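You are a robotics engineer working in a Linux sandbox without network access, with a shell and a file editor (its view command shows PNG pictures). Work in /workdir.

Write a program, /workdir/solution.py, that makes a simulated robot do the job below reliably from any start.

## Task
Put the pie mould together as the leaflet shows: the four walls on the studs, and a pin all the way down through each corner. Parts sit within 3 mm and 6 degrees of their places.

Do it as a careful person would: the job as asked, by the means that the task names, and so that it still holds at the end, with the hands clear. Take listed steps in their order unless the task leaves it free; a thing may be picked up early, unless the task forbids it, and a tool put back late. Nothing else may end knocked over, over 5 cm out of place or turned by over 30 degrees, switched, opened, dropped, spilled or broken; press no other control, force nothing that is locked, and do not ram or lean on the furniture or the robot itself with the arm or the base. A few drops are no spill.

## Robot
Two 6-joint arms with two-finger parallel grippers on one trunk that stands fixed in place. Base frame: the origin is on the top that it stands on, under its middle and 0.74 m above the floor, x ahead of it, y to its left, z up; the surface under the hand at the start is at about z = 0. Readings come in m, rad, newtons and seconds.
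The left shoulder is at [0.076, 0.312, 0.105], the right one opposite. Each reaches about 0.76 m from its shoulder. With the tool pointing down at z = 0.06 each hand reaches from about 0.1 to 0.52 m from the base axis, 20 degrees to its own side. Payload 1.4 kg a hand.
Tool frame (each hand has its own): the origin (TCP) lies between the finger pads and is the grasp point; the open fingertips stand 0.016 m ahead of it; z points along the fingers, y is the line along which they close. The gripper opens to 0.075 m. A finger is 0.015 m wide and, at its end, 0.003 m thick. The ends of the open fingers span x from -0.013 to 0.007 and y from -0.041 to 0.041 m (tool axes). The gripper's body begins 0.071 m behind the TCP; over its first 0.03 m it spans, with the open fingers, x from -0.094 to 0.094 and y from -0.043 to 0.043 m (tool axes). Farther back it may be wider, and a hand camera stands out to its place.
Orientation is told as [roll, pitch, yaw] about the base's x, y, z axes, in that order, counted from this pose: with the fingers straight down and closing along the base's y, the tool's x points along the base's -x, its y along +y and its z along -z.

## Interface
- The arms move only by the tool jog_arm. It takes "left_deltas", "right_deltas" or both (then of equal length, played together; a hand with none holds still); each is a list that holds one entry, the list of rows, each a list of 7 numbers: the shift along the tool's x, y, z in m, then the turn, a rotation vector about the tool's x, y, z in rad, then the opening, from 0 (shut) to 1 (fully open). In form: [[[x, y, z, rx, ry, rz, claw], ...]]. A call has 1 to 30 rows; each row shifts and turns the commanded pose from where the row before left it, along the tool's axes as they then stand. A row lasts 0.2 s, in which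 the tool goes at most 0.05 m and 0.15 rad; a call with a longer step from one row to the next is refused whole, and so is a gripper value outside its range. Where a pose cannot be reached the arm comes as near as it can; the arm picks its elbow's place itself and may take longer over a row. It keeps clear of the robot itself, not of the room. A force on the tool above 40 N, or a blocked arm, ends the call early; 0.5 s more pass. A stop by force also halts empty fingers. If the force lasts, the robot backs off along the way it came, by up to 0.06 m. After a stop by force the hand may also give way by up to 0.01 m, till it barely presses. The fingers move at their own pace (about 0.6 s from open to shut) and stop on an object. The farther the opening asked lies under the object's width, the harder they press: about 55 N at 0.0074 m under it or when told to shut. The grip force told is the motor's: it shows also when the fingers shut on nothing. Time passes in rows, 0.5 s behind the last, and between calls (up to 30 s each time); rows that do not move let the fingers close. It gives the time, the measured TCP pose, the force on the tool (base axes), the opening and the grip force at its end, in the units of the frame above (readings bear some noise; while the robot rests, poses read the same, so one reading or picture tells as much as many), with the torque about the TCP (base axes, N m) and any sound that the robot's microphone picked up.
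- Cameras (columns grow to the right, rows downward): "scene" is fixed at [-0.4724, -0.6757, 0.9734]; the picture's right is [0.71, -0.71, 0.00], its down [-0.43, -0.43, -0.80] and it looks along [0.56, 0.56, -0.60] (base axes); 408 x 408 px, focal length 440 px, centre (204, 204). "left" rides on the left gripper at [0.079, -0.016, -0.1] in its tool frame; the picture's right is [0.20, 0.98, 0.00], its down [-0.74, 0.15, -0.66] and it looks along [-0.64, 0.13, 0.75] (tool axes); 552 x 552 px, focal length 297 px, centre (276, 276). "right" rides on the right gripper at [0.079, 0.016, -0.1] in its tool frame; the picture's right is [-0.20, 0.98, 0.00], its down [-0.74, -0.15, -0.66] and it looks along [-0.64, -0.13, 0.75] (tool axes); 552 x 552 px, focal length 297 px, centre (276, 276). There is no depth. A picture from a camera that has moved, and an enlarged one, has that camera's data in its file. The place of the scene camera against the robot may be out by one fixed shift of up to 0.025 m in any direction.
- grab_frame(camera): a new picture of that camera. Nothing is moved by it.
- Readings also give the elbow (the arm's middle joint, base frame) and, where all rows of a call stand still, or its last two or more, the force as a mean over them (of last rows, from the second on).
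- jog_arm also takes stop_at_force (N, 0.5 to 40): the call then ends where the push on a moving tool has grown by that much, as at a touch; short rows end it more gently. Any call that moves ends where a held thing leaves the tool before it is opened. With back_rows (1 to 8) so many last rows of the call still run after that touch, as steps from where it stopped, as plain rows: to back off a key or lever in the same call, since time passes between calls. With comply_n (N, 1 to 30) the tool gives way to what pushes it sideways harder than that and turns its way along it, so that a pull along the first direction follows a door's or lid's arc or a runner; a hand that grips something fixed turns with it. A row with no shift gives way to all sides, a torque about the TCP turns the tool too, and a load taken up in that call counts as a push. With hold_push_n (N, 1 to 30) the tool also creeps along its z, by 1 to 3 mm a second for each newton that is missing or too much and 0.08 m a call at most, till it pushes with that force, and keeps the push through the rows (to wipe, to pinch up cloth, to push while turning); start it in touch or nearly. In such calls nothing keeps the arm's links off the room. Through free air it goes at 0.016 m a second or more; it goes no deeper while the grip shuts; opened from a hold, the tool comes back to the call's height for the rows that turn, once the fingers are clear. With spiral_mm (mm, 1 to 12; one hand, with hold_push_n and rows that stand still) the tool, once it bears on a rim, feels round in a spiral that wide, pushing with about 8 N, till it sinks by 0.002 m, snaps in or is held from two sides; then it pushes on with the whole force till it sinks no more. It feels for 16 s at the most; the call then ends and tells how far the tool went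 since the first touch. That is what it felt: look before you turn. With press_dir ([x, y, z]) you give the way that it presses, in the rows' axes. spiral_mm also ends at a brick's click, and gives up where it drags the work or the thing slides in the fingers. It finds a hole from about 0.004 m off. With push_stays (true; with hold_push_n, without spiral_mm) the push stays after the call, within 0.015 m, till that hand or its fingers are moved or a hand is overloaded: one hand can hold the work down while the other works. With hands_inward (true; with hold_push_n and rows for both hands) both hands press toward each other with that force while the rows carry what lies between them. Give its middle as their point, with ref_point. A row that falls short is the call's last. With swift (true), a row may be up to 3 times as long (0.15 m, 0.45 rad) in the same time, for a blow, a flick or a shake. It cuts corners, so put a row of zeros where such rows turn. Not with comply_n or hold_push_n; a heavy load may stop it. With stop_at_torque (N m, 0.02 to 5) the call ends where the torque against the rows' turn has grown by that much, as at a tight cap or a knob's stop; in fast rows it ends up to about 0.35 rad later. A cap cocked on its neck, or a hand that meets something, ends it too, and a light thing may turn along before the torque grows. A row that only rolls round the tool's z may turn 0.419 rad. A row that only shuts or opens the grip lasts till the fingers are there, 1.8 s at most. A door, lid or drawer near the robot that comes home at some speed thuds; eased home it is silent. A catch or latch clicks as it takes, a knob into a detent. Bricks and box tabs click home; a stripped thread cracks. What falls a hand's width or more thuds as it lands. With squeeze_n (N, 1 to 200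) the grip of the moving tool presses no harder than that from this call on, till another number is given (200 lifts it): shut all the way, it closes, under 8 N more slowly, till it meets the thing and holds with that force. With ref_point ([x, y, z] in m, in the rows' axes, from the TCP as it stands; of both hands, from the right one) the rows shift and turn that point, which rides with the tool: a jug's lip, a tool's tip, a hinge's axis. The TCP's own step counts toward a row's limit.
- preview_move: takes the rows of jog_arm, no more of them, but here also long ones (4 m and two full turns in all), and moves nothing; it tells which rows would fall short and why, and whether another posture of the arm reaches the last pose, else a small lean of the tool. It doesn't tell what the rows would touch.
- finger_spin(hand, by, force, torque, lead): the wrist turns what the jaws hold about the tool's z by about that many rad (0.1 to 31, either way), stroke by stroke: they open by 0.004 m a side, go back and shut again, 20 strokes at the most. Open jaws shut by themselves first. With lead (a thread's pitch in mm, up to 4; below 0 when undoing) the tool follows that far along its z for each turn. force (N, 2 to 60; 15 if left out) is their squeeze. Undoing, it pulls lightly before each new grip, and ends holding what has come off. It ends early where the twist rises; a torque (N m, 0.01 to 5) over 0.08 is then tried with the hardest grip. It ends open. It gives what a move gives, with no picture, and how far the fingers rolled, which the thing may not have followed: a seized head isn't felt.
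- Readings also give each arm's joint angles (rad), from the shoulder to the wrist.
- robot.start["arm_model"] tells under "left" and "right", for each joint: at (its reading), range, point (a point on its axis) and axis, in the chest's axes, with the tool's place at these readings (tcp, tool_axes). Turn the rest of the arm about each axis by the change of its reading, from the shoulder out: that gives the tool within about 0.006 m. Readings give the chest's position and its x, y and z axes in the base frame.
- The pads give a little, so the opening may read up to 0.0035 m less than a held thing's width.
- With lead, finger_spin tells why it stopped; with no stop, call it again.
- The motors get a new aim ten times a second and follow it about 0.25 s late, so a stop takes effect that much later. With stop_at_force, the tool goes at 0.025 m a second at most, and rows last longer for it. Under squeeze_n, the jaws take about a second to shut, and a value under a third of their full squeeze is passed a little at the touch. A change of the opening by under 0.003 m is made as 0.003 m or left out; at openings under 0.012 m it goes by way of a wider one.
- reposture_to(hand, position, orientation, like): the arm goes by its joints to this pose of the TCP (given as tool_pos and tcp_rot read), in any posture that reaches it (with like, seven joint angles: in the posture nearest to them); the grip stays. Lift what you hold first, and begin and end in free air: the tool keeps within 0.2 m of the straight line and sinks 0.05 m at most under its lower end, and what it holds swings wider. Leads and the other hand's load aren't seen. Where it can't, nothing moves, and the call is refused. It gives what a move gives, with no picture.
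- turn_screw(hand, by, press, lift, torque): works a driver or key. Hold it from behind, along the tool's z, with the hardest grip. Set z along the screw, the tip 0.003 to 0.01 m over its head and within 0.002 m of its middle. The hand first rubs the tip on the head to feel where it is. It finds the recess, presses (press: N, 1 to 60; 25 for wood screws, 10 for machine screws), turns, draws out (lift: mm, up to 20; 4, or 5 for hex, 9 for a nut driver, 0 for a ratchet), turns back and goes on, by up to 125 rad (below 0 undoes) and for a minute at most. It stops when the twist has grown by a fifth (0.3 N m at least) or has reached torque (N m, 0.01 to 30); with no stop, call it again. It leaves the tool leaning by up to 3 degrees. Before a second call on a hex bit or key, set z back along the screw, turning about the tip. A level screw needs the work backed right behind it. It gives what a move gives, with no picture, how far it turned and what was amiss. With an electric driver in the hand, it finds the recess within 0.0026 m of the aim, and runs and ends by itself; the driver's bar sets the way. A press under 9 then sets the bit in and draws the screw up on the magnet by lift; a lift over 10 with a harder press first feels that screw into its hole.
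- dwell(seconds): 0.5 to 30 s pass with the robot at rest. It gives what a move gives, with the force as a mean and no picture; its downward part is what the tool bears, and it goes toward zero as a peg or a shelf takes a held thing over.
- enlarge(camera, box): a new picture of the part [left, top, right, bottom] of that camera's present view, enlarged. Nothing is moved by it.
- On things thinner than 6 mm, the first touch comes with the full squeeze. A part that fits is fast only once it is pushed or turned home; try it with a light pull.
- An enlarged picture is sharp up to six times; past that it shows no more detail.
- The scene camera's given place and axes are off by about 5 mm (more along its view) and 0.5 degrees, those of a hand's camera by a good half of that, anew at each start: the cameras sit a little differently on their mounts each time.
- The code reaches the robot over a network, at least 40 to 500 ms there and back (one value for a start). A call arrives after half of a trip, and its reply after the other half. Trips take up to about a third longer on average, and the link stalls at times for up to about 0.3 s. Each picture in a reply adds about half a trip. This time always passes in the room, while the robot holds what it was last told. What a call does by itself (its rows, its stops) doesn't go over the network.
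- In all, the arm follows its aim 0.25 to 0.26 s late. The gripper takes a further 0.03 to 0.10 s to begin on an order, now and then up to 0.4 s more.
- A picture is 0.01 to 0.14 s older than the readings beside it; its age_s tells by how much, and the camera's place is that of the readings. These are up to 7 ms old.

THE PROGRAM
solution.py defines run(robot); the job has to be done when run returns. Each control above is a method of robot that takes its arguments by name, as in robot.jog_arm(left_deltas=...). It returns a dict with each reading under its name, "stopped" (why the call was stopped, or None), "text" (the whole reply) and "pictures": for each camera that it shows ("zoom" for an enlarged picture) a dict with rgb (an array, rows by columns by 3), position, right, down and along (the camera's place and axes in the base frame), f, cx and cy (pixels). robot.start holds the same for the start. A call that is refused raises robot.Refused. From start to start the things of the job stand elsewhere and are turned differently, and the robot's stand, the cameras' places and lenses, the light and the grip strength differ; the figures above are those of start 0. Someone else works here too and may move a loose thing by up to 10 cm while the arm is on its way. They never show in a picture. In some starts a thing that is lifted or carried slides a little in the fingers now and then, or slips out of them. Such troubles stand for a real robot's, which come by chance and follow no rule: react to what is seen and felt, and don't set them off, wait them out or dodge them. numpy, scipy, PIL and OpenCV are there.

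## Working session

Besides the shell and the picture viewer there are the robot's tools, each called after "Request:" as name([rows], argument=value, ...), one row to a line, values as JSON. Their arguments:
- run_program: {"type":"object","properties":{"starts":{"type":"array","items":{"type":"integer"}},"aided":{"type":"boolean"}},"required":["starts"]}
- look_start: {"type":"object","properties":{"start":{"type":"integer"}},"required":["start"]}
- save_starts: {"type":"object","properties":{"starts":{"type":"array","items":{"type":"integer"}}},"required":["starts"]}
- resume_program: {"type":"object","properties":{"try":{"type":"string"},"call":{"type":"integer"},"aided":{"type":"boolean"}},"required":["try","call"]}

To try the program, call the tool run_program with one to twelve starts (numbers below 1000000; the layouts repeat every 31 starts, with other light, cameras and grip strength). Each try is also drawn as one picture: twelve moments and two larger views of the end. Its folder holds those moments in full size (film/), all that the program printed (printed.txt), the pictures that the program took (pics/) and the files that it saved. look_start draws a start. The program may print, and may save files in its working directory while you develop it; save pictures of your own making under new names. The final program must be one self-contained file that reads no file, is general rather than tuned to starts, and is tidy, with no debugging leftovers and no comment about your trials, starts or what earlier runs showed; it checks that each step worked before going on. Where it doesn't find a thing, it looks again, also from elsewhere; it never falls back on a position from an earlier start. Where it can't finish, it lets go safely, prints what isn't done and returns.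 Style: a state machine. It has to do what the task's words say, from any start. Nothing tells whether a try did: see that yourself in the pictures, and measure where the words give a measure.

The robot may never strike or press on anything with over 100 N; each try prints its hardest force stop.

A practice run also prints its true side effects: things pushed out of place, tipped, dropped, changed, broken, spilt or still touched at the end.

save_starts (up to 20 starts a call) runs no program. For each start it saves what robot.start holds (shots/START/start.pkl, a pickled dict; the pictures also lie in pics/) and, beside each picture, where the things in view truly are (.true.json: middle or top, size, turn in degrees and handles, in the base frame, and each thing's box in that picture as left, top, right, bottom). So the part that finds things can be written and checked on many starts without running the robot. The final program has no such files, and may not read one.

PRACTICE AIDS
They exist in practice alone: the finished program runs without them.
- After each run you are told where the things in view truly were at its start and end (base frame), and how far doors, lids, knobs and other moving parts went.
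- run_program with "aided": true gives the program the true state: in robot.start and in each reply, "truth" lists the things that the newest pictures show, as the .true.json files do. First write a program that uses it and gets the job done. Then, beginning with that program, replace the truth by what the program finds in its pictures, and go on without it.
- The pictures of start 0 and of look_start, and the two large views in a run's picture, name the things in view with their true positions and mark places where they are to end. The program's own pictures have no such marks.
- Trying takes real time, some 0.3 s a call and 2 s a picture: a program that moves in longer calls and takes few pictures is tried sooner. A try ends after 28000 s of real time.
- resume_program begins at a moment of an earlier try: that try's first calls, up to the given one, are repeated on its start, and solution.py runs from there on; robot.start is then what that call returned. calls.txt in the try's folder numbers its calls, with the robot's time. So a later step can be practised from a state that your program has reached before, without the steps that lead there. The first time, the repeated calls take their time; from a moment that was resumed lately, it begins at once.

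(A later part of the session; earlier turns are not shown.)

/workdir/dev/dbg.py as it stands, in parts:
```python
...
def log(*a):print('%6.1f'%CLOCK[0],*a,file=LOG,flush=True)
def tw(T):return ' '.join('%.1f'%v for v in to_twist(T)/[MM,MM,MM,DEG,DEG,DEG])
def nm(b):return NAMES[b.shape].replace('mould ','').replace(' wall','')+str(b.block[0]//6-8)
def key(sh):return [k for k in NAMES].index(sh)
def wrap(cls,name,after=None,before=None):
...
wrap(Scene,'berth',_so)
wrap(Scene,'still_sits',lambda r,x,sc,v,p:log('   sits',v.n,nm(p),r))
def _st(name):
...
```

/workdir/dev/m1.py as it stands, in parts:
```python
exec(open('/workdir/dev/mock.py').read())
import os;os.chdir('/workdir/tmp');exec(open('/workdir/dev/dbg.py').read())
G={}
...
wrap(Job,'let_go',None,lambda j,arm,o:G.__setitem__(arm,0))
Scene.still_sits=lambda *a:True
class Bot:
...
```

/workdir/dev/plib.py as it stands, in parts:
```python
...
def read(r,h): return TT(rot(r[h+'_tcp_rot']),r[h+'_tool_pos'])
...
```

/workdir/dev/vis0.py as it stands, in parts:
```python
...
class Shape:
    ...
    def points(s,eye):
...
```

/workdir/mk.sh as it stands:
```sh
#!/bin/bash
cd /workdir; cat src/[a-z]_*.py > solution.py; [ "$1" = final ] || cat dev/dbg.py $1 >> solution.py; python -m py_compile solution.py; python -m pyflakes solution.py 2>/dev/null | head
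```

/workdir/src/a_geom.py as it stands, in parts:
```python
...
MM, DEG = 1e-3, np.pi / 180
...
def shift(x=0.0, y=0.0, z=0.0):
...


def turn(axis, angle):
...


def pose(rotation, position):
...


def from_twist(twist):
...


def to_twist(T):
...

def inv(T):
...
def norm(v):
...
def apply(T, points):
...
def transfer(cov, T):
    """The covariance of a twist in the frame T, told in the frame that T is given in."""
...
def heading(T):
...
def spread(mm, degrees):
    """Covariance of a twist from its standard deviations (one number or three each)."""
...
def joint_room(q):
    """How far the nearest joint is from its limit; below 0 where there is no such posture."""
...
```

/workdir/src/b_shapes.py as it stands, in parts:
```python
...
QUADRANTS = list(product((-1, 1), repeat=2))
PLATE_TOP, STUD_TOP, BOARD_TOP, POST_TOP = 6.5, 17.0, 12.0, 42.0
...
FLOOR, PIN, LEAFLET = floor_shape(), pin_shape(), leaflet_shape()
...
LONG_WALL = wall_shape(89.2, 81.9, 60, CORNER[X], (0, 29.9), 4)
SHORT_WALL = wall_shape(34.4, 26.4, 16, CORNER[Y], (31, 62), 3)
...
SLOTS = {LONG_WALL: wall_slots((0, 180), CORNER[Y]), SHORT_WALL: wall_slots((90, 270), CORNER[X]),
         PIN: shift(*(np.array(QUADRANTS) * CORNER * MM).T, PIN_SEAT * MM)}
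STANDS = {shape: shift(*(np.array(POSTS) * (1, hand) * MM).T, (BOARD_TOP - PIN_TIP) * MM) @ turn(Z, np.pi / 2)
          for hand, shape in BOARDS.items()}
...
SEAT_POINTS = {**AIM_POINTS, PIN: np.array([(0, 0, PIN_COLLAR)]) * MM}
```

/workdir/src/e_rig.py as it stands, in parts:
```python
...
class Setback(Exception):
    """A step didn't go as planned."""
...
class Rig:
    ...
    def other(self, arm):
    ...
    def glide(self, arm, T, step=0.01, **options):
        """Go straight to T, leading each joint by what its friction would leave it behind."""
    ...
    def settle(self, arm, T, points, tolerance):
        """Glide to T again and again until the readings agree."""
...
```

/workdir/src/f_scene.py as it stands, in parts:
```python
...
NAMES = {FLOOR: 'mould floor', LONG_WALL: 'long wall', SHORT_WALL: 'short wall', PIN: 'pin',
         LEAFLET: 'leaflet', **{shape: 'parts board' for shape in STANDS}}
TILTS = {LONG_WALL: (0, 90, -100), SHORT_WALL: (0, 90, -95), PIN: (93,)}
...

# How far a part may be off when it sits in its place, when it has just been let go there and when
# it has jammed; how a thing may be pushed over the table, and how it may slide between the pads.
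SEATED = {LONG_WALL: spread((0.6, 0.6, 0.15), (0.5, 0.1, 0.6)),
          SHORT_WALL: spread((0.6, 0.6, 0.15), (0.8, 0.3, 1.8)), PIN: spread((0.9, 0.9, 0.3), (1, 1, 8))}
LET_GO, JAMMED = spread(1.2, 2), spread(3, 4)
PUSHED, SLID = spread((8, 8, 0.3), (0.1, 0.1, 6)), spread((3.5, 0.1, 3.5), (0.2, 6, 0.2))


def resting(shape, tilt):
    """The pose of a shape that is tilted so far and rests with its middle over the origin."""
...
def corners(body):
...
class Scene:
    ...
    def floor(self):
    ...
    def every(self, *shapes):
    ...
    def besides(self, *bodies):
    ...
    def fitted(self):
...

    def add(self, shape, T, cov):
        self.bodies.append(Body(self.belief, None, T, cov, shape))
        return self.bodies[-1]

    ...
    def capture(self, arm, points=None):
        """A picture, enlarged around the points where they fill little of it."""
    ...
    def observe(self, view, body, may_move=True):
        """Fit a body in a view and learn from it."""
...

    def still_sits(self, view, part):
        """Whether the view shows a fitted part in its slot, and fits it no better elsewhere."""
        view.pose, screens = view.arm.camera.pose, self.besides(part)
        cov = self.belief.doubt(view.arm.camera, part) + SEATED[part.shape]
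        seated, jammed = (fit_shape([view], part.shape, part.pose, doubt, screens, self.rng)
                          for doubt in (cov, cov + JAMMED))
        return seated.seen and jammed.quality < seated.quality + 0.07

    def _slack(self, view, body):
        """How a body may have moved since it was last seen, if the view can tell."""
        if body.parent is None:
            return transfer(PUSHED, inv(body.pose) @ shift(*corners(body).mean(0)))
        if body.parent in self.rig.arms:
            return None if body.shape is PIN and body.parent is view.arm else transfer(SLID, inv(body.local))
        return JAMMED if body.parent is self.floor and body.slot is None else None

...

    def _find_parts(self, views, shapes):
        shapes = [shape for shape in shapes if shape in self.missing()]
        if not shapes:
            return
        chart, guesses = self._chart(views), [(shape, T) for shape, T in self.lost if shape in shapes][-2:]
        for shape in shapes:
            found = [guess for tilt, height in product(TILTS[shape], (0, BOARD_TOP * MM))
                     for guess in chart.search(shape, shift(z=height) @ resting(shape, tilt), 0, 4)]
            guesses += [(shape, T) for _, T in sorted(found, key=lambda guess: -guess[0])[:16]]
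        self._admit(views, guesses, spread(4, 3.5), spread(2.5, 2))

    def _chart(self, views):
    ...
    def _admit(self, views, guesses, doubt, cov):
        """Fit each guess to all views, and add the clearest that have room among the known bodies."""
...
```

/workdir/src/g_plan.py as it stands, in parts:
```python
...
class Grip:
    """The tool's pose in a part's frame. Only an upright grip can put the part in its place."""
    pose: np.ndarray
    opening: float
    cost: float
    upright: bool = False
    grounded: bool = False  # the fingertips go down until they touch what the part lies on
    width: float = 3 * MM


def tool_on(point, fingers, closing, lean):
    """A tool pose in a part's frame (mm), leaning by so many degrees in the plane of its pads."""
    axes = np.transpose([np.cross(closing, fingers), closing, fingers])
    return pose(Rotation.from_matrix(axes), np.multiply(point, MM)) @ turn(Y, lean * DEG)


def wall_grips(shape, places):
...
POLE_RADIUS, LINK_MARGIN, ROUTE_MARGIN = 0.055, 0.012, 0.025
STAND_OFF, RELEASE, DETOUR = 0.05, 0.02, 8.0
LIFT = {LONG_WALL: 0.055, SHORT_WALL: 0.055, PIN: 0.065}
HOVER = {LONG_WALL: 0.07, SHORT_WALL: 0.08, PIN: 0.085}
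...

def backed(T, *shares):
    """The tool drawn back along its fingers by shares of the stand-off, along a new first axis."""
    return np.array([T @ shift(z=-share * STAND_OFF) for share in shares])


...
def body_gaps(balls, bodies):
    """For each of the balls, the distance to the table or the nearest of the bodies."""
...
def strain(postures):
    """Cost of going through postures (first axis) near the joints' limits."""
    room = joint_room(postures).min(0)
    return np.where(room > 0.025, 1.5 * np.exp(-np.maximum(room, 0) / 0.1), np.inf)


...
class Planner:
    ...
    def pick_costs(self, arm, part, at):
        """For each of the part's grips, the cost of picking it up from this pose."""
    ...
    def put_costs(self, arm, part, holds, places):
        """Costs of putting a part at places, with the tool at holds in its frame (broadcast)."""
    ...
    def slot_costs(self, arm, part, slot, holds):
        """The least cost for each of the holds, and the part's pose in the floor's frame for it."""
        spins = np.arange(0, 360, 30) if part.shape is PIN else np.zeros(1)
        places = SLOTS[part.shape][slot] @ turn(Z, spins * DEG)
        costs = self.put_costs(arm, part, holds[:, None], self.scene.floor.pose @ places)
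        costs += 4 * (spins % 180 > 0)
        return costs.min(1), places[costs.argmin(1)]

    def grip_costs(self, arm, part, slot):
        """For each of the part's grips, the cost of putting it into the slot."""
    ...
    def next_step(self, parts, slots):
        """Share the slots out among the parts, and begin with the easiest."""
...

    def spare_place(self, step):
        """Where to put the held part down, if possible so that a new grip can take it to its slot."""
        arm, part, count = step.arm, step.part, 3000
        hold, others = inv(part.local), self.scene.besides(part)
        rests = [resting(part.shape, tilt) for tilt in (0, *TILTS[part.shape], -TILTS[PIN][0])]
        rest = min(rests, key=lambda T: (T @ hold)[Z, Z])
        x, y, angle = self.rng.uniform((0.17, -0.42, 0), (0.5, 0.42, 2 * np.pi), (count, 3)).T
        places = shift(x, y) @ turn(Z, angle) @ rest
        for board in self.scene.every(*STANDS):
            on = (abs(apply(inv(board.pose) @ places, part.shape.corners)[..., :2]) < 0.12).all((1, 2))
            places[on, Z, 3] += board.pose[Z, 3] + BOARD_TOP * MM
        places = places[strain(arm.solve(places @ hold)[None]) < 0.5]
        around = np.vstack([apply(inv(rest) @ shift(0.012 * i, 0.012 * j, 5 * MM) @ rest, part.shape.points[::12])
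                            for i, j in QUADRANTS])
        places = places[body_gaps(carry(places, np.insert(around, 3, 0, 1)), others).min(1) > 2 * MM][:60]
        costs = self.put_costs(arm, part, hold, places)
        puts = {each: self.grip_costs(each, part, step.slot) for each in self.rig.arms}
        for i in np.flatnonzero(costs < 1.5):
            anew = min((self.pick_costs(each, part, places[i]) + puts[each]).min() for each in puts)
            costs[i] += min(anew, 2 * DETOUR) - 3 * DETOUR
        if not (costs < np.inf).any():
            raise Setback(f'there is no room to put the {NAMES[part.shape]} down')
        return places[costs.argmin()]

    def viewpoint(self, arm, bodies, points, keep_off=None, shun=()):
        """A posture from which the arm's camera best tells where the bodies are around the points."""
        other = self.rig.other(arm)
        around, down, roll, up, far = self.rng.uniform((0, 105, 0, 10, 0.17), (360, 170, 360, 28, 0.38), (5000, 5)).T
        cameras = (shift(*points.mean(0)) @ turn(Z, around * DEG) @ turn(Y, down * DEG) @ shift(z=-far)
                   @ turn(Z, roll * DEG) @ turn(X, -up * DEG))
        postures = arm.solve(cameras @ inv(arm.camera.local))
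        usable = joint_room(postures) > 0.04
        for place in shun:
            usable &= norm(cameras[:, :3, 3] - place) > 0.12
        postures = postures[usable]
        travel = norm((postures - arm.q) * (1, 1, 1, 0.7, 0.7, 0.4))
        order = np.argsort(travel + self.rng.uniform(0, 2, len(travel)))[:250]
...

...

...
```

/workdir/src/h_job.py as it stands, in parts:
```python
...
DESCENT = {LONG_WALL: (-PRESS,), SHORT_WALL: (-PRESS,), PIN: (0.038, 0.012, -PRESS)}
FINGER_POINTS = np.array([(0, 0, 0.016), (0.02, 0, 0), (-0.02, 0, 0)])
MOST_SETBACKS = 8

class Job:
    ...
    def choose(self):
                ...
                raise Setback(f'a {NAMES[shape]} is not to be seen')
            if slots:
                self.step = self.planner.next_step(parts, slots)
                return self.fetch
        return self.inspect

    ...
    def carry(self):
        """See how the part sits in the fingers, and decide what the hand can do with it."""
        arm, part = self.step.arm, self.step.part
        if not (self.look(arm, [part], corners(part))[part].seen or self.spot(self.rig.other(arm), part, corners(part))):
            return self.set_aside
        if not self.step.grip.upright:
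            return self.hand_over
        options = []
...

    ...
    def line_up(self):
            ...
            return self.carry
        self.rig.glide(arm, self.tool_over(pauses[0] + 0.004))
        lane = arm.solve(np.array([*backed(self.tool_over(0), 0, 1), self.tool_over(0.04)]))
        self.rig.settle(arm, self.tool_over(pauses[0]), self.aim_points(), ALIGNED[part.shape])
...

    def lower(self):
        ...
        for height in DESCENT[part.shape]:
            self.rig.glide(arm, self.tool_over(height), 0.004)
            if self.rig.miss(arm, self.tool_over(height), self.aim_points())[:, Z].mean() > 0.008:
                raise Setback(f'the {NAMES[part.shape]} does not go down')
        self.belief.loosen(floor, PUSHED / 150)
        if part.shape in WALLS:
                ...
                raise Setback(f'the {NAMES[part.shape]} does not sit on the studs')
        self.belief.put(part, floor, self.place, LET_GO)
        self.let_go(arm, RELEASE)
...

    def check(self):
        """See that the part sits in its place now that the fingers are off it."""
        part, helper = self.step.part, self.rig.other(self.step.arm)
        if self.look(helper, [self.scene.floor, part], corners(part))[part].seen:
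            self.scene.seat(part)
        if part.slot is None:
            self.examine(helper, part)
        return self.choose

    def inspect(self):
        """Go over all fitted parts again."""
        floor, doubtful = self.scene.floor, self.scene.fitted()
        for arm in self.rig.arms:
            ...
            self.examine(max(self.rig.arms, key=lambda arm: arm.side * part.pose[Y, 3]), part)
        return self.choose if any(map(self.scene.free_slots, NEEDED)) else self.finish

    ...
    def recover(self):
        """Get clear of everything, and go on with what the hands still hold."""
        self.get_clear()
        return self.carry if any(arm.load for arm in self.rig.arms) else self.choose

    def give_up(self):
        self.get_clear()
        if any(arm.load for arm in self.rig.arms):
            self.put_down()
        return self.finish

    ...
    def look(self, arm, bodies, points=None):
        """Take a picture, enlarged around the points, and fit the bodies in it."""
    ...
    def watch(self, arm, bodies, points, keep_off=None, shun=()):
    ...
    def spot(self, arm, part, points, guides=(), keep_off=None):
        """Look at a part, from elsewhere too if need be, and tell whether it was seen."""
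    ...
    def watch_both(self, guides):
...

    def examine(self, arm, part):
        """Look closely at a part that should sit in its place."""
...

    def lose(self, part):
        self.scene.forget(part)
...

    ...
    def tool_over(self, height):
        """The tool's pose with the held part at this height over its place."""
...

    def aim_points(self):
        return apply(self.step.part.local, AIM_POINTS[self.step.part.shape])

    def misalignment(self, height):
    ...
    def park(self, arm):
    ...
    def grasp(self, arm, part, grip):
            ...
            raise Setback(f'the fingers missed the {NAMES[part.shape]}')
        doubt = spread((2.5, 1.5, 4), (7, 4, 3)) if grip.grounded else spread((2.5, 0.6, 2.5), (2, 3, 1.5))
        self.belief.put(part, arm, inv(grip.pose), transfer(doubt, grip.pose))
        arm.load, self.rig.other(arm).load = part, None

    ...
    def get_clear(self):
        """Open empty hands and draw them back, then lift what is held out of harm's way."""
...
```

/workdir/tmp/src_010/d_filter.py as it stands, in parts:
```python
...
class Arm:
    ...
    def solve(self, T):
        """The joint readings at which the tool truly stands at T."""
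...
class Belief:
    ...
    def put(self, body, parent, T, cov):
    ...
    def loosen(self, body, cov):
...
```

```bash
cd /workdir && cp -r src tmp/src_011 && python - <<'E'
import re
def sub(f,a,b,n=1):
    s=open('src/'+f).read();assert s.count(a)>=1,(f,a);assert n==0 or s.count(a)==n,(f,a,s.count(a));open('src/'+f,'w').write(s.replace(a,b))
F='f_scene.py'
sub(F,'''# How far a part may be off when it sits in its place, when it has just been let go there and when
# it has jammed; how a thing may be pushed over the table, and how it may slide between the pads.
''','''# How far a part may be off when it sits in its place, when it has stuck on its way down and when it
# lies askew; how a thing may be pushed over the table, and how it may slide between the pads.
''')
sub(F,'''LET_GO, JAMMED = spread(1.2, 2), spread(3, 4)
PUSHED, SLID = spread((8, 8, 0.3), (0.1, 0.1, 6)), spread((3.5, 0.1, 3.5), (0.2, 6, 0.2))
''','''STUCK = {LONG_WALL: spread((1.5, 1.5, 4), (3, 2, 1)), SHORT_WALL: spread((1.5, 1.5, 4), (3, 4, 2)),
         PIN: spread((0.1, 0.1, 6), 0.1)}
ASKEW = spread(3, 4)
PUSHED, SLID = spread((8, 8, 0.3), (0.1, 0.1, 6)), spread((3.5, 0.1, 3.5), (0.2, 6, 0.2))
''')
s=open('src/'+F).read();a=s.index('    def still_sits');b=s.index('    def _slack')
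s=s[:a]+'''    def sits(self, view, part):
        """Whether a view shows the part all the way down, though the fit starts from higher up."""
        view.pose, points = view.arm.camera.pose, SEAT_POINTS[part.shape]
        cov = self.belief.doubt(view.arm.camera, part) + spread(0.4, 0.3) + STUCK[part.shape]
        fit = fit_shape([view], part.shape, part.pose @ shift(z=4 * MM), cov, self.besides(part), self.rng)
        miss = apply(inv(self.floor.pose) @ fit.pose, points) - apply(part.local, points)
        return fit.seen and miss[:, Z].max() < 2.5 * MM and norm(miss[:, :2]).max() < 3 * MM

'''+s[b:]
open('src/'+F,'w').write(s)
sub(F,'return JAMMED if body.parent','return ASKEW if body.parent')
sub(F,'''    def add(self, shape, T, cov):
''','''    def in_mould(self, part):
        middle = apply(inv(self.floor.pose), corners(part)).mean(0)
        return (abs(middle[:2]) < FLOOR.extent[1, :2] + 0.01).all()

    def add(self, shape, T, cov):
''')
sub(F,'''        self._admit(views, guesses, spread(4, 3.5), spread(2.5, 2))
''','''        known = len(self.bodies)
        self._admit(views, guesses, spread(4, 3.5), spread(2.5, 2))
        if len(self.bodies) > known:
            self._find_parts(views, shapes)
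''')
sub(F,'''    def _find_parts(self, views, shapes):
''','''    def _find_parts(self, views, shapes):
        """Search again after each find, as the edges of a clear part may have outshone another."""
''')
G='g_plan.py'
sub(G,'''    width: float = 3 * MM

''','''    width: float = 3 * MM

    @property
    def doubt(self):
        """How far a part may be off in this grip; flat pads leave it free in their plane only."""
        loose = spread((2.5, 1.5, 4), (7, 4, 3)) if self.grounded else spread((2.5, 0.7, 2.5), (0.6, 3, 0.6))
        return transfer(loose, self.pose)

''')
sub(G,'''    room = joint_room(postures).min(0)
    return np.where(room > 0.025, 1.5 * np.exp(-np.maximum(room, 0) / 0.1), np.inf)
''','''    room = np.maximum(joint_room(postures).min(0), 0)
    return np.where(room > 0.005, 1.5 * np.exp(-room / 0.1) + 6 * np.exp(-room / 0.012), np.inf)
''')
sub(G,'costs += 4 * (spins % 180 > 0)','costs += 6 * (spins % 180 > 0)')
H='h_job.py'
sub(H,'''            if slots:
                self.step = self.planner.next_step(parts, slots)
''','''            if slots:
                in_the_way = [part for part in parts if self.scene.in_mould(part)]
                self.step = self.planner.next_step(in_the_way or parts, slots)
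''')
sub(H,'''        self.rig.glide(arm, self.tool_over(pauses[0] + 0.004))
''','''        self.descend(pauses[0] + 0.004, 0.01)
''')
sub(H,'''            self.rig.glide(arm, self.tool_over(height), 0.004)
            if self.rig.miss(arm, self.tool_over(height), self.aim_points())[:, Z].mean() > 0.008:
                raise Setback(f'the {NAMES[part.shape]} does not go down')
''','''            self.descend(height)
            if height == DESCENT[PIN][0]:
                self.watch_both([floor])
                if self.misalignment(height) > 0.006:
                    raise Setback('the pin has missed the hole')
''')
sub(H,'self.belief.put(part, floor, self.place, LET_GO)','self.belief.put(part, floor, self.place, SEATED[part.shape])')
s=open('src/'+H).read();a=s.index('        part, helper = self.step.part, self.rig.other(self.step.arm)\n        if self.look(helper');b=s.index('    def inspect')
s=s[:a]+'''        part, helper = self.step.part, self.rig.other(self.step.arm)
        if not self.sitting(helper, [part]):
            self.examine(helper, part)
        part.slot = self.step.slot
        return self.choose

'''+s[b:]
a=s.index('        floor, doubtful = self.scene.floor');b=s.index('        return self.choose if any(map(self.scene.free_slots')
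s=s[:a]+'''        doubtful = self.scene.fitted()
        for arm in self.rig.arms:
            if doubtful:
                self.park(self.rig.other(arm))
                self.watch(arm, doubtful, np.vstack([corners(part) for part in doubtful]))
                sitting = self.sitting(arm, doubtful)
                doubtful = [part for part in doubtful if part not in sitting]
        for part in doubtful:
            self.examine(max(self.rig.arms, key=lambda arm: arm.side * part.pose[Y, 3]), part)
'''+s[b:]
a=s.index('    def examine');b=s.index('    def lose')
s=s[:a]+'''    def sitting(self, arm, parts):
        """Those of the parts that a new picture shows all the way down in their places."""
        view = self.scene.capture(arm, np.vstack([corners(part) for part in parts]))
        self.scene.observe(view, self.scene.floor)
        return [part for part in parts if self.scene.sits(view, part)]

    def examine(self, arm, part):
        """Look closely at a part that should sit in its place, from several sides if need be."""
        self.park(self.rig.other(arm))
        shun = []
        for _ in range(3):
            self.watch(arm, [self.scene.floor, part], corners(part), shun=shun)
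            if self.sitting(arm, [part]):
                return
            shun.append(arm.camera.pose[:3, 3])
        part.slot = None
        self.belief.loosen(part, STUCK[part.shape] + ASKEW / 4)
        raise Setback(f'the {NAMES[part.shape]} does not sit in its place')

'''+s[b:]
open('src/'+H,'w').write(s)
sub(H,'''    def aim_points(self):
''','''    def descend(self, height, step=0.004):
        arm, T = self.step.arm, self.tool_over(height)
        self.rig.glide(arm, T, step)
        if self.rig.miss(arm, T, self.aim_points())[:, Z].mean() > 0.008:
            raise Setback(f'the {NAMES[self.step.part.shape]} does not go down')

    def aim_points(self):
''')
sub(H,'''        doubt = spread((2.5, 1.5, 4), (7, 4, 3)) if grip.grounded else spread((2.5, 0.6, 2.5), (2, 3, 1.5))
        self.belief.put(part, arm, inv(grip.pose), transfer(doubt, grip.pose))
''','''        self.belief.put(part, arm, inv(grip.pose), grip.doubt)
''')
sub(H,'''        self.get_clear()
        return self.carry if any(arm.load for arm in self.rig.arms) else self.choose
''','''        self.get_clear()
        if not any(arm.load for arm in self.rig.arms):
            return self.choose
        part, grip = self.step.part, self.step.grip
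        slid = from_twist(to_twist(part.local @ grip.pose) * (1, 0, 1, 0, 1, 0))
        self.belief.put(part, self.step.arm, slid @ inv(grip.pose), grip.doubt)
        return self.carry
''')
sub(H,'MOST_SETBACKS = 8','MOST_SETBACKS = 12')
E
sed -i "s/wrap(Scene,'still_sits'/wrap(Scene,'sits'/" dev/dbg.py; sed -i 's/Scene.still_sits=/Scene.sits=/' dev/m1.py
python - <<'E'
s=open('/workdir/dev/dbg.py').read()
s=s.replace("wrap(Scene,'sits',lambda r,x,sc,v,p:log('   sits',v.n,nm(p),r))","""_fs=fit_shape;LF=[None]
def fit_shape(*a):LF[0]=_fs(*a);return LF[0]
def _sits(r,x,sc,v,p):
    f=LF[0];log('   sits v%d'%v.n,nm(p),r,'q%.2f n%d d[%s] spin %.0f'%(f.quality,f.count,tw(inv(p.pose)@f.pose),heading(p.local)/DEG))
    DUMP[v.n]['obs'].append(dict(shape=key(p.shape),prior=p.pose,cam=v.pose,cov=None,screens=[(key(o.shape),o.pose) for o in sc.besides(p)],fitted=[],pose=f.pose,q=f.quality,n=f.count,slack=None,held=False))
wrap(Scene,'sits',_sits)""")
open('/workdir/dev/dbg.py','w').write(s)
s=open('/workdir/dev/m1.py').read()
s=s.replace("Scene.sits=lambda *a:True","Scene.sits=lambda sc,v,p:(log('   spin',nm(p),round(heading(p.local)/DEG)),True)[1]")
open('/workdir/dev/m1.py','w').write(s)
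E
./mk.sh; (python dev/s1.py 011.3 &) ; python dev/m1.py 0 3; grep -a "PRINT\|FETCH\|spin pin\|HAND\|ASIDE" tmp/log.txt | cut -c1-120
```

```text
011.3 [] [] 86s
The pie mould is put together.
0 sim 403 cpu 54 pics 95
The pie mould is put together.
3 sim 424 cpu 52 pics 99
  28.0 FETCH long3 right slot 0 cost 1.4 grip[-8.0 0.4 53.5 0.0 150.0 0.0] 0.034
  62.8 FETCH long1 left slot 1 cost 12.0 grip[0.0 -3.7 30.0 0.0 115.7 137.9] 0.075
  82.8 HAND_OVER long1 left slot 1 cost 12.0 grip[0.0 -3.7 30.0 0.0 115.7 137.9] 0.075
 135.0 FETCH short4 right slot 0 cost 0.7 grip[-4.1 0.4 52.5 0.0 165.0 0.0] 0.034
 176.8 FETCH short2 left slot 1 cost 1.3 grip[-4.1 0.4 52.5 0.0 165.0 0.0] 0.034
 216.6 FETCH pin9 right slot 1 cost 2.0 grip[4.6 0.0 7.6 178.5 0.0 -23.5] 0.026
 258.6    spin pin9 180
 258.6 FETCH pin8 right slot 0 cost 2.0 grip[4.6 0.0 7.6 178.5 0.0 -23.5] 0.026
 301.8    spin pin8 180
 301.8 FETCH pin11 left slot 3 cost 2.1 grip[-6.4 0.0 6.1 0.0 150.0 0.0] 0.026
 347.4    spin pin11 0
 347.4 FETCH pin10 left slot 2 cost 2.3 grip[-7.8 0.0 4.2 0.0 135.0 0.0] 0.026
 389.6    spin pin10 0
 398.8    spin pin8 180
 398.8    spin pin9 180
 398.8    spin pin10 0
 398.8    spin pin11 0
 402.8 PRINT The pie mould is put together.
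  27.6 FETCH long1 left slot 1 cost 1.2 grip[11.3 0.4 55.1 166.3 0.0 -68.9] 0.034
  61.4 FETCH long3 right slot 0 cost 1.9 grip[-4.1 0.4 52.5 0.0 165.0 0.0] 0.034
 100.2 FETCH short2 right slot 0 cost 0.8 grip[-8.0 0.4 53.5 0.0 150.0 0.0] 0.034
 135.2 FETCH short4 right slot 1 cost 8.7 grip[-7.0 0.4 52.2 0.0 180.0 0.0] 0.034
 154.8 SET_ASIDE short4 right slot 1 cost 8.7 grip[-7.0 0.4 52.2 0.0 180.0 0.0] 0.034
 169.6 FETCH short4 left slot 1 cost 1.8 grip[-4.3 0.4 55.1 0.0 135.0 0.0] 0.034
 201.4 FETCH pin9 right slot 0 cost 1.4 grip[4.6 0.0 7.6 178.5 0.0 -23.5] 0.026
 243.2    spin pin9 180
 243.2 FETCH pin8 right slot 2 cost 2.1 grip[6.4 0.0 6.1 173.9 0.0 -46.6] 0.026
 287.2    spin pin8 180
 287.2 FETCH pin11 left slot 1 cost 2.2 grip[-6.4 0.0 6.1 0.0 150.0 0.0] 0.026
 329.6    spin pin11 0
 329.6 FETCH pin10 left slot 3 cost 8.6 grip[-2.5 0.0 8.5 0.0 180.0 0.0] 0.026
 348.8 SET_ASIDE pin10 left slot 3 cost 8.6 grip[-2.5 0.0 8.5 0.0 180.0 0.0] 0.026
 369.2 FETCH pin10 right slot 3 cost 2.1 grip[7.8 0.0 4.2 166.3 0.0 -68.9] 0.026
 412.8    spin pin10 180
 419.8    spin pin8 180
 419.8    spin pin9 180
 419.8    spin pin10 180
 419.8    spin pin11 0
 424.4 PRINT The pie mould is put together.
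```

```bash
cd /workdir && python - <<'E'
def sub(f,a,b,n=1):
    s=open('src/'+f).read();assert s.count(a)>=1,(f,a);assert n==0 or s.count(a)==n,(f,a,s.count(a));open('src/'+f,'w').write(s.replace(a,b))
G='g_plan.py'
sub(G,'''        spins = np.arange(0, 360, 30) if part.shape is PIN else np.zeros(1)
        places = SLOTS[part.shape][slot] @ turn(Z, spins * DEG)
''','''        places = SLOTS[part.shape][slot] @ (SPINS if part.shape is PIN else SPINS[:1])
''')
sub(G,'costs += 6 * (spins % 180 > 0)','costs += np.array([SPUN * is_spun(part.shape, place) for place in places])')
sub(G,'''STAND_OFF, RELEASE, DETOUR = 0.05, 0.02, 8.0
''','''STAND_OFF, RELEASE = 0.05, 0.02
SPINS = turn(Z, np.arange(0, 360, 30) * DEG)
DETOUR, SPUN = 10.0, 5.0  # costs of a new grip on the way, and of a ring that isn't as in the leaflet
''')
sub(G,'''def backed(T, *shares):''','''def is_spun(shape, place):
    return shape is PIN and abs(np.sin(heading(place))) > 0.1


def backed(T, *shares):''')
s=open('src/'+G).read();a=s.index('    def spare_place');b=s.index('    def viewpoint')
s=s[:a]+'''    def free_posts(self, step):
        pins = [pin.pose[:3, 3] for pin in self.scene.every(PIN) if pin is not step.part]
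        posts = [T for board in self.scene.every(*STANDS) for T in board.pose @ STANDS[board.shape]]
        return np.reshape([T @ SPINS for T in posts if all(norm(T[:3, 3] - pin) > 0.02 for pin in pins)], (-1, 4, 4))

    def free_spots(self, step):
        """Poses in which the held part could rest on the table or a board."""
        part, hold = step.part, inv(step.part.local)
        rests = [resting(part.shape, tilt) for tilt in (0, *TILTS[part.shape], -TILTS[PIN][0])]
        rest = min(rests, key=lambda T: (T @ hold)[Z, Z])
        x, y, angle = self.rng.uniform((0.17, -0.42, 0), (0.5, 0.42, 2 * np.pi), (3000, 3)).T
        places = shift(x, y) @ turn(Z, angle) @ rest
        for board in self.scene.every(*STANDS):
            on = (abs(apply(inv(board.pose) @ places, part.shape.corners)[..., :2]) < 0.12).all((1, 2))
            places[on, Z, 3] += board.pose[Z, 3] + BOARD_TOP * MM
        places = places[strain(step.arm.solve(places @ hold)[None]) < 0.5]
        nudges = [inv(rest) @ shift(0.012 * i, 0.012 * j, 5 * MM) @ rest for i, j in QUADRANTS]
        around = np.insert(np.vstack([apply(T, part.shape.points[::12]) for T in nudges]), 3, 0, 1)
        return places[body_gaps(carry(places, around), self.scene.besides(part)).min(1) > 2 * MM][:60]

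    def spare_place(self, step):
        """Where to put the held part down, if possible so that a new grip can take it to its slot."""
        part = step.part
        puts = {arm: self.grip_costs(arm, part, step.slot) for arm in self.rig.arms}
        for offer in [self.free_posts] * (part.shape is PIN) + [self.free_spots]:
            places = offer(step)
            costs = self.put_costs(step.arm, part, inv(part.local), places)
            for i in np.flatnonzero(costs < 1.5):
                anew = min((self.pick_costs(arm, part, places[i]) + puts[arm]).min() for arm in puts)
                costs[i] += min(anew, 2 * DETOUR) - 3 * DETOUR
            if (costs < np.inf).any():
                return places[costs.argmin()]
        raise Setback(f'there is no room to put the {NAMES[part.shape]} down')

'''+s[b:]
open('src/'+G,'w').write(s)
H='h_job.py'
sub(H,'''        self.spot(self.rig.other(arm), part, corners(part))
        self.rig.settle(arm, shift(z=0.012) @ place @ inv(part.local), self.aim_points(), 1.5 * MM)
''','''        self.spot(self.rig.other(arm), part, corners(part))
        height = 0.038 if part.shape is PIN else 0.012
        self.rig.settle(arm, shift(z=height) @ place @ inv(part.local), self.aim_points(), 1 * MM)
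''')
E
./mk.sh
cat > dev/mall.sh <<'E'
#!/bin/bash
cd /workdir; d=tmp/mock$1; shift; mkdir -p $d; MOCKDIR=/workdir/$d python dev/m1.py "$@" > $d/out.txt 2>&1
E
chmod +x dev/mall.sh; sed -i "s#os.chdir('/workdir/tmp')#os.chdir(os.environ.get('MOCKDIR','/workdir/tmp'))#" dev/m1.py
(OMP_NUM_THREADS=1 nohup dev/mall.sh A $(seq 0 30) >/dev/null 2>&1 &); sleep 1
```

```text
(no output)
```

Request:
run_program(starts=[33,34,35,36], aided=true)

```text
start 33: the program ran to its end; ended at 657 s after 327 calls; force stops 0; side effects: none; picture: runs/012_start33/film.png
truly, at the start (base frame, m): mould floor middle [0.323, 0.038, 0.009], turned 163.0 degrees; long mould wall middle [0.398, 0.336, 0.043], turned -90.0 degrees; short mould wall middle [0.428, 0.173, 0.031], turned 176.0 degrees; mould pin middle [0.27, 0.361, 0.051], turned -90.0 degrees; mould pin middle [0.23, 0.411, 0.051], turned -90.0 degrees; long mould wall middle [0.218, -0.255, 0.043], turned 98.0 degrees; short mould wall middle [0.402, -0.09, 0.007], turned -156.0 degrees; dark mould parts board middle [0.316, -0.298, 0.021], turned -75.0 degrees; pale mould parts board middle [0.31, 0.325, 0.021], turned -90.0 degrees; mould leaflet middle [0.609, 0.341, 0.133], turned -92.0 degrees; press leaflet middle [0.135, -0.369, -0.179], turned 180.0 degrees
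truly, at the end (base frame, m): mould floor middle [0.323, 0.038, 0.009], turned 163.0 degrees; long mould wall middle [0.335, 0.081, 0.037], turned 163.0 degrees; short mould wall middle [0.417, 0.008, 0.037], turned 73.0 degrees; mould pin middle [0.241, 0.108, 0.053], turned 163.0 degrees; mould pin middle [0.215, 0.027, 0.053], turned 163.0 degrees; long mould wall middle [0.309, -0.004, 0.037], turned -17.0 degrees; short mould wall middle [0.226, 0.068, 0.037], turned -107.0 degrees; mould pin middle [0.404, -0.032, 0.053], turned -17.0 degrees; mould pin middle [0.428, 0.05, 0.053], turned 43.0 degrees; pale mould parts board middle [0.31, 0.325, 0.021], turned -90.0 degrees; dark mould parts board middle [0.316, -0.299, 0.021], turned -75.0 degrees; press leaflet middle [0.135, -0.369, -0.179], turned 180.0 degrees
Setback in lower: the long wall does not go down.
The pie mould is put together.

start 34: the program ran to its end; ended at 573 s after 293 calls; force stops 0; side effects: none; picture: runs/012_start34/film.png
truly, at the start (base frame, m): mould floor middle [0.398, -0.053, 0.009], turned 4.0 degrees; long mould wall middle [0.426, 0.281, 0.043], turned 72.0 degrees; short mould wall middle [0.304, 0.16, 0.043], turned -118.0 degrees; mould pin middle [0.278, 0.314, 0.051], turned -92.0 degrees; mould pin middle [0.24, 0.366, 0.051], turned -92.0 degrees; long mould wall middle [0.419, -0.332, 0.043], turned -75.0 degrees; short mould wall middle [0.456, -0.205, 0.043], turned 103.0 degrees; mould pin middle [0.34, -0.387, 0.051], turned -75.0 degrees; dark mould parts board middle [0.37, -0.344, 0.021], turned -75.0 degrees; pale mould parts board middle [0.316, 0.277, 0.021], turned -92.0 degrees; mould leaflet middle [0.6, 0.318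, 0.133], turned -86.0 degrees
truly, at the end (base frame, m): mould floor middle [0.398, -0.053, 0.009], turned 4.0 degrees; long mould wall middle [0.394, -0.008, 0.037], turned -176.0 degrees; mould pin middle [0.278, 0.314, 0.051], turned -92.0 degrees; mould pin middle [0.24, 0.366, 0.051], turned -92.0 degrees; long mould wall middle [0.401, -0.098, 0.037], turned 5.0 degrees; short mould wall middle [0.497, -0.045, 0.037], turned 94.0 degrees; mould pin middle [0.323, -0.393, 0.051], turned -98.0 degrees; mould pin middle [0.357, -0.451, 0.016], turned 91.0 degrees; pale mould parts board middle [0.316, 0.277, 0.021], turned -92.0 degrees; dark mould parts board middle [0.364, -0.357, 0.021], turned -88.0 degrees; mould leaflet middle [0.6, 0.318, 0.133], turned -86.0 degrees; press leaflet middle [0.135, -0.419, -0.179], turned 180.0 degrees
truly, parts that move: blue gift box right front ear turns from 90 (shut) to 0 (open) degrees: -0 at the start, -0 to -0 on the way, -0 at the end; blue gift box front wall turns from 90 (shut) to 0 (open) degrees: 0 at the start, 0 to 0 on the way, 0 at the end
Setback in fetch: stopped in row 8 (left hand): the held thing left the tool; the commanded pose is now the measured one.
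Setback in recover: the short wall is not where it was.
Setback in line_up: the short wall does not go down.
Setback in line_up: the short wall does not go down.
Setback in line_up: the short wall does not go down.
Setback in line_up: the short wall does not go down.
Setback in line_up: the short wall does not go down.
Setback in line_up: the short wall does not go down.
Setback in line_up: the short wall does not go down.
Setback in line_up: the short wall does not go down.
Setback in line_up: the short wall does not go down.
Setback in line_up: right hand out of reach, approached as far as the arm can.
Not in place: 4 of 4 pins

start 35: the program ran to its end; ended at 674 s after 349 calls; force stops 0; side effects: none; picture: runs/012_start35/film.png
truly, at the start (base frame, m): mould floor middle [0.23, -0.025, 0.009], turned 132.0 degrees; long mould wall middle [0.34, 0.276, 0.043], turned -90.0 degrees; short mould wall middle [0.423, 0.081, 0.031], turned -79.0 degrees; mould pin middle [0.209, 0.362, 0.051], turned -90.0 degrees; long mould wall middle [0.45, -0.265, 0.043], turned 159.0 degrees; short mould wall middle [0.18, -0.459, 0.01], turned 108.0 degrees; mould pin middle [0.332, -0.392, 0.051], turned -90.0 degrees; dark mould parts board middle [0.372, -0.358, 0.021], turned -90.0 degrees; pale mould parts board middle [0.29, 0.275, 0.021], turned -90.0 degrees; mould leaflet middle [0.591, 0.279, 0.133], turned -89.0 degrees; blue gift box right back ear middle [0.44, 0.308, -0.31], turned to 0.0 degrees (shut 90.0, open 0.0); blue gift box right wall top middle [0.395, 0.395, -0.31], turned to 0.0 degrees (shut 90.0, open 0.0); blue gift box right outer wall middle [0.43, 0.395, -0.31], turned to -0.0 degrees (shut 90.0, open 0.0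); blue gift box right inner wall middle [0.361, 0.395, -0.31], turned to 0.0 degrees (shut 90.0, open 0.0); quince paste pack middle [0.23, 0.33, -0.291], turned 174.0 degrees
truly, at the end (base frame, m): mould floor middle [0.23, -0.025, 0.009], turned 132.0 degrees; long mould wall middle [0.262, 0.004, 0.037], turned 131.0 degrees; short mould wall middle [0.162, 0.049, 0.037], turned -138.0 degrees; mould pin middle [0.195, 0.077, 0.053], turned 131.0 degrees; mould pin middle [0.326, -0.071, 0.053], turned 131.0 degrees; long mould wall middle [0.196, -0.055, 0.037], turned -49.0 degrees; short mould wall middle [0.296, -0.101, 0.037], turned 42.0 degrees; mould pin middle [0.131, 0.019, 0.053], turned 133.0 degrees; mould pin middle [0.262, -0.129, 0.053], turned 42.0 degrees; pale mould parts board middle [0.29, 0.275, 0.021], turned -90.0 degrees; dark mould parts board middle [0.372, -0.358, 0.021], turned -90.0 degrees; press leaflet middle [0.135, -0.419, -0.179], turned 180.0 degrees
truly, parts that move: blue gift box right back ear turns from 90 (shut) to 0 (open) degrees: 0 at the start, 0 to 0 on the way, 0 at the end; blue gift box right wall top turns from 90 (shut) to 0 (open) degrees: 0 at the start, 0 to 0 on the way, 0 at the end; blue gift box right outer wall turns from 90 (shut) to 0 (open) degrees: -0 at the start, -0 to -0 on the way, -0 at the end; blue gift box right inner wall turns from 90 (shut) to 0 (open) degrees: 0 at the start, 0 to 0 on the way, 0 at the end; blue gift box lid turns from 90 (shut) to 0 (open) degrees: -0 at the start, -0 to -0 on the way, -0 at the end; blue gift box back wall turns from 90 (shut) to 0 (open) degrees: -0 at the start, -0 to -0 on the way, -0 at the end
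The pie mould is put together.

start 36: the program ran to its end; ended at 675 s after 329 calls; force stops 0; side effects: none; picture: runs/012_start36/film.png
truly, at the start (base frame, m): mould floor middle [0.31, 0.041, 0.009], turned 47.0 degrees; long mould wall middle [0.362, 0.327, 0.043], turned -91.0 degrees; short mould wall middle [0.217, 0.24, 0.043], turned -170.0 degrees; mould pin middle [0.272, 0.365, 0.051], turned -91.0 degrees; mould pin middle [0.233, 0.416, 0.051], turned -91.0 degrees; long mould wall middle [0.502, -0.319, 0.017], turned -116.0 degrees; short mould wall middle [0.195, -0.162, 0.043], turned -34.0 degrees; pale mould parts board middle [0.312, 0.328, 0.021], turned -91.0 degrees; dark mould parts board middle [0.318, -0.27, 0.021], turned -94.0 degrees; mould leaflet middle [0.597, 0.347, 0.133], turned -93.0 degrees; press leaflet middle [0.135, -0.369, -0.179], turned 180.0 degrees
truly, at the end (base frame, m): mould floor middle [0.31, 0.041, 0.009], turned 47.0 degrees; long mould wall middle [0.278, 0.072, 0.037], turned -134.0 degrees; short mould wall middle [0.378, 0.115, 0.037], turned 137.0 degrees; mould pin middle [0.211, -0.001, 0.053], turned 47.0 degrees; mould pin middle [0.346, 0.142, 0.053], turned -133.0 degrees; long mould wall middle [0.344, 0.011, 0.037], turned 47.0 degrees; short mould wall middle [0.241, -0.031, 0.037], turned -42.0 degrees; mould pin middle [0.274, -0.059, 0.054], turned -144.0 degrees; mould pin middle [0.408, 0.085, 0.054], turned 50.0 degrees; pale mould parts board middle [0.312, 0.328, 0.021], turned -91.0 degrees; dark mould parts board middle [0.318, -0.27, 0.021], turned -94.0 degrees; press leaflet middle [0.135, -0.369, -0.179], turned 180.0 degrees; mould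 leaflet middle [0.597, 0.347, 0.133], turned -93.0 degrees
truly, parts that move: blue gift box right front ear turns from 90 (shut) to 0 (open) degrees: -0 at the start, -0 to -0 on the way, -0 at the end
Setback in lower: the pin does not go down.
The pie mould is put together.
```

```bash
cd /workdir; cat tmp/mockA/out.txt | grep -v "put together" | tr '\n' ';'; echo; grep -a "=====\|PRINT\|HAND\|ASIDE\|spin pin" tmp/mockA/log.txt | awk '/=====/{printf "\n%s:",$3} /HAND/{printf " H(%s)",$3} /ASIDE/{printf " A(%s)",$3} /Setback/{printf " [%s]",$0} /spin/{if(($4%180)!=0 && !s[$3 NR]) printf " %s=%s",$3,$4}'; echo; grep -n "FETCH short\|STOP" runs/012_start34/log.txt
```

```text
0 sim 403 cpu 31 pics 95;1 sim 366 cpu 26 pics 91;2 sim 396 cpu 30 pics 95;3 sim 385 cpu 32 pics 95;4 sim 433 cpu 41 pics 99;5 sim 379 cpu 62 pics 95;6 sim 416 cpu 101 pics 95;7 sim 348 cpu 41 pics 91;8 sim 364 cpu 43 pics 91;Setback in choose: no hand can get at the short wall.;Setback in choose: no hand can get at the short wall.;Setback in choose: no hand can get at the short wall.;Setback in choose: no hand can get at the short wall.;Setback in choose: no hand can get at the short wall.;Setback in choose: no hand can get at the short wall.;Setback in choose: no hand can get at the short wall.;Setback in choose: no hand can get at the short wall.;Setback in choose: no hand can get at the short wall.;Setback in choose: no hand can get at the short wall.;Setback in choose: no hand can get at the short wall.;Setback in choose: no hand can get at the short wall.;Not in place: 1 of 2 short walls, 4 of 4 pins;9 sim 176 cpu 25 pics 47;10 sim 382 cpu 41 pics 95;11 sim 406 cpu 33 pics 95;12 sim 369 cpu 43 pics 91;Setback in choose: a short wall is not to be seen.;Setback in choose: a short wall is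 not to be seen.;Setback in choose: a short wall is not to be seen.;Setback in choose: a short wall is not to be seen.;Setback in choose: a short wall is not to be seen.;Setback in choose: a short wall is not to be seen.;Setback in choose: a short wall is not to be seen.;Setback in choose: a short wall is not to be seen.;Setback in choose: a short wall is not to be seen.;Setback in choose: a short wall is not to be seen.;Setback in choose: a short wall is not to be seen.;Setback in choose: a short wall is not to be seen.;Not in place: 1 of 2 short walls, 4 of 4 pins;13 sim 161 cpu 15 pics 43;14 sim 412 cpu 50 pics 95;15 sim 351 cpu 42 pics 91;16 sim 381 cpu 43 pics 91;17 sim 395 cpu 49 pics 95;Setback in set_aside: there is no room to put the short wall down.;18 sim 402 cpu 50 pics 96;19 sim 395 cpu 49 pics 95;20 sim 387 cpu 46 pics 95;21 sim 371 cpu 32 pics 91;22 sim 358 cpu 36 pics 91;Setback in hand_over: the left arm has no free way.;Setback in hand_over: the left arm has no free way.;Setback in hand_over: the left arm has no free way.;Setback in hand_over: the left arm has no free way.;Setback in hand_over: the left arm has no free way.;Setback in hand_over: the left arm has no free way.;Setback in hand_over: the left arm has no free way.;Setback in hand_over: the left arm has no free way.;Setback in hand_over: the left arm has no free way.;Setback in hand_over: the left arm has no free way.;Setback in hand_over: the left arm has no free way.;Setback in hand_over: the left arm has no free way.;Setback in give_up: there is no room to put the short wall down.;Setback in give_up: there is no room to put the short wall down.;Setback in give_up: there is no room to put the short wall down.;Setback in give_up: there is no room to put the short wall down.;Not in place: 1 of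 2 short walls, 4 of 4 pins;23 sim 161 cpu 57 pics 57;24 sim 362 cpu 37 pics 91;25 sim 408 cpu 41 pics 95;26 sim 373 cpu 33 pics 91;Setback in choose: a short wall is not to be seen.;Setback in choose: a short wall is not to be seen.;Setback in choose: a short wall is not to be seen.;Setback in choose: a short wall is not to be seen.;Setback in choose: a short wall is not to be seen.;Setback in choose: a short wall is not to be seen.;Setback in choose: a short wall is not to be seen.;Setback in choose: a short wall is not to be seen.;Setback in choose: a short wall is not to be seen.;Setback in choose: a short wall is not to be seen.;Setback in choose: a short wall is not to be seen.;Setback in choose: a short wall is not to be seen.;Not in place: 1 of 2 short walls, 4 of 4 pins;27 sim 175 cpu 17 pics 47;Setback in choose: no hand can get at the long wall.;Setback in choose: no hand can get at the long wall.;Setback in choose: no hand can get at the long wall.;Setback in choose: no hand can get at the long wall.;Setback in choose: no hand can get at the long wall.;Setback in choose: no hand can get at the long wall.;Setback in choose: no hand can get at the long wall.;Setback in choose: no hand can get at the long wall.;Setback in choose: no hand can get at the long wall.;Setback in choose: no hand can get at the long wall.;Setback in choose: no hand can get at the long wall.;Setback in choose: no hand can get at the long wall.;Not in place: 1 of 2 long walls, 2 of 2 short walls, 4 of 4 pins;28 sim 98 cpu 14 pics 27;29 sim 388 cpu 37 pics 95;30 sim 393 cpu 38 pics 95;

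0: H(long1)
1:
2: H(short4) pin9=60 pin9=60
3: A(short4) pin11=-90 pin11=-90
4: H(short4) A(short4)
5: H(long3)
6: A(short4)
7:
8:
9: H(short4) [ 169.8 PRINT Setback in choose: no hand can get at the short wall.] [ 169.8 PRINT Setback in choose: no hand can get at the short wall.] [ 169.8 PRINT Setback in choose: no hand can get at the short wall.] [ 169.8 PRINT Setback in choose: no hand can get at the short wall.] [ 169.8 PRINT Setback in choose: no hand can get at the short wall.] [ 169.8 PRINT Setback in choose: no hand can get at the short wall.] [ 169.8 PRINT Setback in choose: no hand can get at the short wall.] [ 169.8 PRINT Setback in choose: no hand can get at the short wall.] [ 169.8 PRINT Setback in choose: no hand can get at the short wall.] [ 169.8 PRINT Setback in choose: no hand can get at the short wall.] [ 169.8 PRINT Setback in choose: no hand can get at the short wall.] [ 169.8 PRINT Setback in choose: no hand can get at the short wall.]
10: H(long3)
11: A(short2)
12: pin9=60 pin9=60
13: [ 151.8 PRINT Setback in choose: a short wall is not to be seen.] [ 151.8 PRINT Setback in choose: a short wall is not to be seen.] [ 151.8 PRINT Setback in choose: a short wall is not to be seen.] [ 151.8 PRINT Setback in choose: a short wall is not to be seen.] [ 151.8 PRINT Setback in choose: a short wall is not to be seen.] [ 151.8 PRINT Setback in choose: a short wall is not to be seen.] [ 151.8 PRINT Setback in choose: a short wall is not to be seen.] [ 151.8 PRINT Setback in choose: a short wall is not to be seen.] [ 151.8 PRINT Setback in choose: a short wall is not to be seen.] [ 151.8 PRINT Setback in choose: a short wall is not to be seen.] [ 151.8 PRINT Setback in choose: a short wall is not to be seen.] [ 151.8 PRINT Setback in choose: a short wall is not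 to be seen.]
14: H(long1)
15:
16:
17: A(short4)
18: H(short4) A(short4) [ 159.8 PRINT Setback in set_aside: there is no room to put the short wall down.] H(short4)
19: A(short4)
20: A(short2)
21:
22:
23: H(short4) [ 159.4 PRINT Setback in hand_over: the left arm has no free way.] H(short4) [ 161.4 PRINT Setback in hand_over: the left arm has no free way.] H(short4) [ 161.4 PRINT Setback in hand_over: the left arm has no free way.] H(short4) [ 161.4 PRINT Setback in hand_over: the left arm has no free way.] H(short4) [ 161.4 PRINT Setback in hand_over: the left arm has no free way.] H(short4) [ 161.4 PRINT Setback in hand_over: the left arm has no free way.] H(short4) [ 161.4 PRINT Setback in hand_over: the left arm has no free way.] H(short4) [ 161.4 PRINT Setback in hand_over: the left arm has no free way.] H(short4) [ 161.4 PRINT Setback in hand_over: the left arm has no free way.] H(short4) [ 161.4 PRINT Setback in hand_over: the left arm has no free way.] H(short4) [ 161.4 PRINT Setback in hand_over: the left arm has no free way.] H(short4) [ 161.4 PRINT Setback in hand_over: the left arm has no free way.] [ 161.4 PRINT Setback in give_up: there is no room to put the short wall down.] [ 161.4 PRINT Setback in give_up: there is no room to put the short wall down.] [ 161.4 PRINT Setback in give_up: there is no room to put the short wall down.] [ 161.4 PRINT Setback in give_up: there is no room to put the short wall down.]
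24:
25: H(short2) pin11=-60 pin11=-60
26: pin9=-90 pin10=-150 pin9=-90 pin10=-150
27: H(short2) [ 166.8 PRINT Setback in choose: a short wall is not to be seen.] [ 166.8 PRINT Setback in choose: a short wall is not to be seen.] [ 166.8 PRINT Setback in choose: a short wall is not to be seen.] [ 166.8 PRINT Setback in choose: a short wall is not to be seen.] [ 166.8 PRINT Setback in choose: a short wall is not to be seen.] [ 166.8 PRINT Setback in choose: a short wall is not to be seen.] [ 166.8 PRINT Setback in choose: a short wall is not to be seen.] [ 166.8 PRINT Setback in choose: a short wall is not to be seen.] [ 166.8 PRINT Setback in choose: a short wall is not to be seen.] [ 166.8 PRINT Setback in choose: a short wall is not to be seen.] [ 166.8 PRINT Setback in choose: a short wall is not to be seen.] [ 166.8 PRINT Setback in choose: a short wall is not to be seen.]
28: H(long1) [  89.8 PRINT Setback in choose: no hand can get at the long wall.] [  89.8 PRINT Setback in choose: no hand can get at the long wall.] [  89.8 PRINT Setback in choose: no hand can get at the long wall.] [  89.8 PRINT Setback in choose: no hand can get at the long wall.] [  89.8 PRINT Setback in choose: no hand can get at the long wall.] [  89.8 PRINT Setback in choose: no hand can get at the long wall.] [  89.8 PRINT Setback in choose: no hand can get at the long wall.] [  89.8 PRINT Setback in choose: no hand can get at the long wall.] [  89.8 PRINT Setback in choose: no hand can get at the long wall.] [  89.8 PRINT Setback in choose: no hand can get at the long wall.] [  89.8 PRINT Setback in choose: no hand can get at the long wall.] [  89.8 PRINT Setback in choose: no hand can get at the long wall.]
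29: H(short4) pin9=-90 pin9=-90
30: H(long3) pin8=-120 pin8=-120
99: 169.8 FETCH short5 left slot 1 cost 0.7 grip[4.1 0.4 52.5 178.5 0.0 -23.5] 0.034
112: 194.3    STOP stopped in row 8 (left hand): the held thing left the tool; the commanded pose is now the measured one
136: 260.4 FETCH short12 left slot 1 cost 0.7 grip[4.1 0.4 52.5 178.5 0.0 -23.5] 0.034
187: 319.8 FETCH short7 right slot 0 cost 11.0 grip[-7.0 0.4 52.2 0.0 180.0 0.0] 0.034
213: 375.7 FETCH short7 left slot 0 cost 1.6 grip[-4.3 0.4 55.1 0.0 135.0 0.0] 0.034
```

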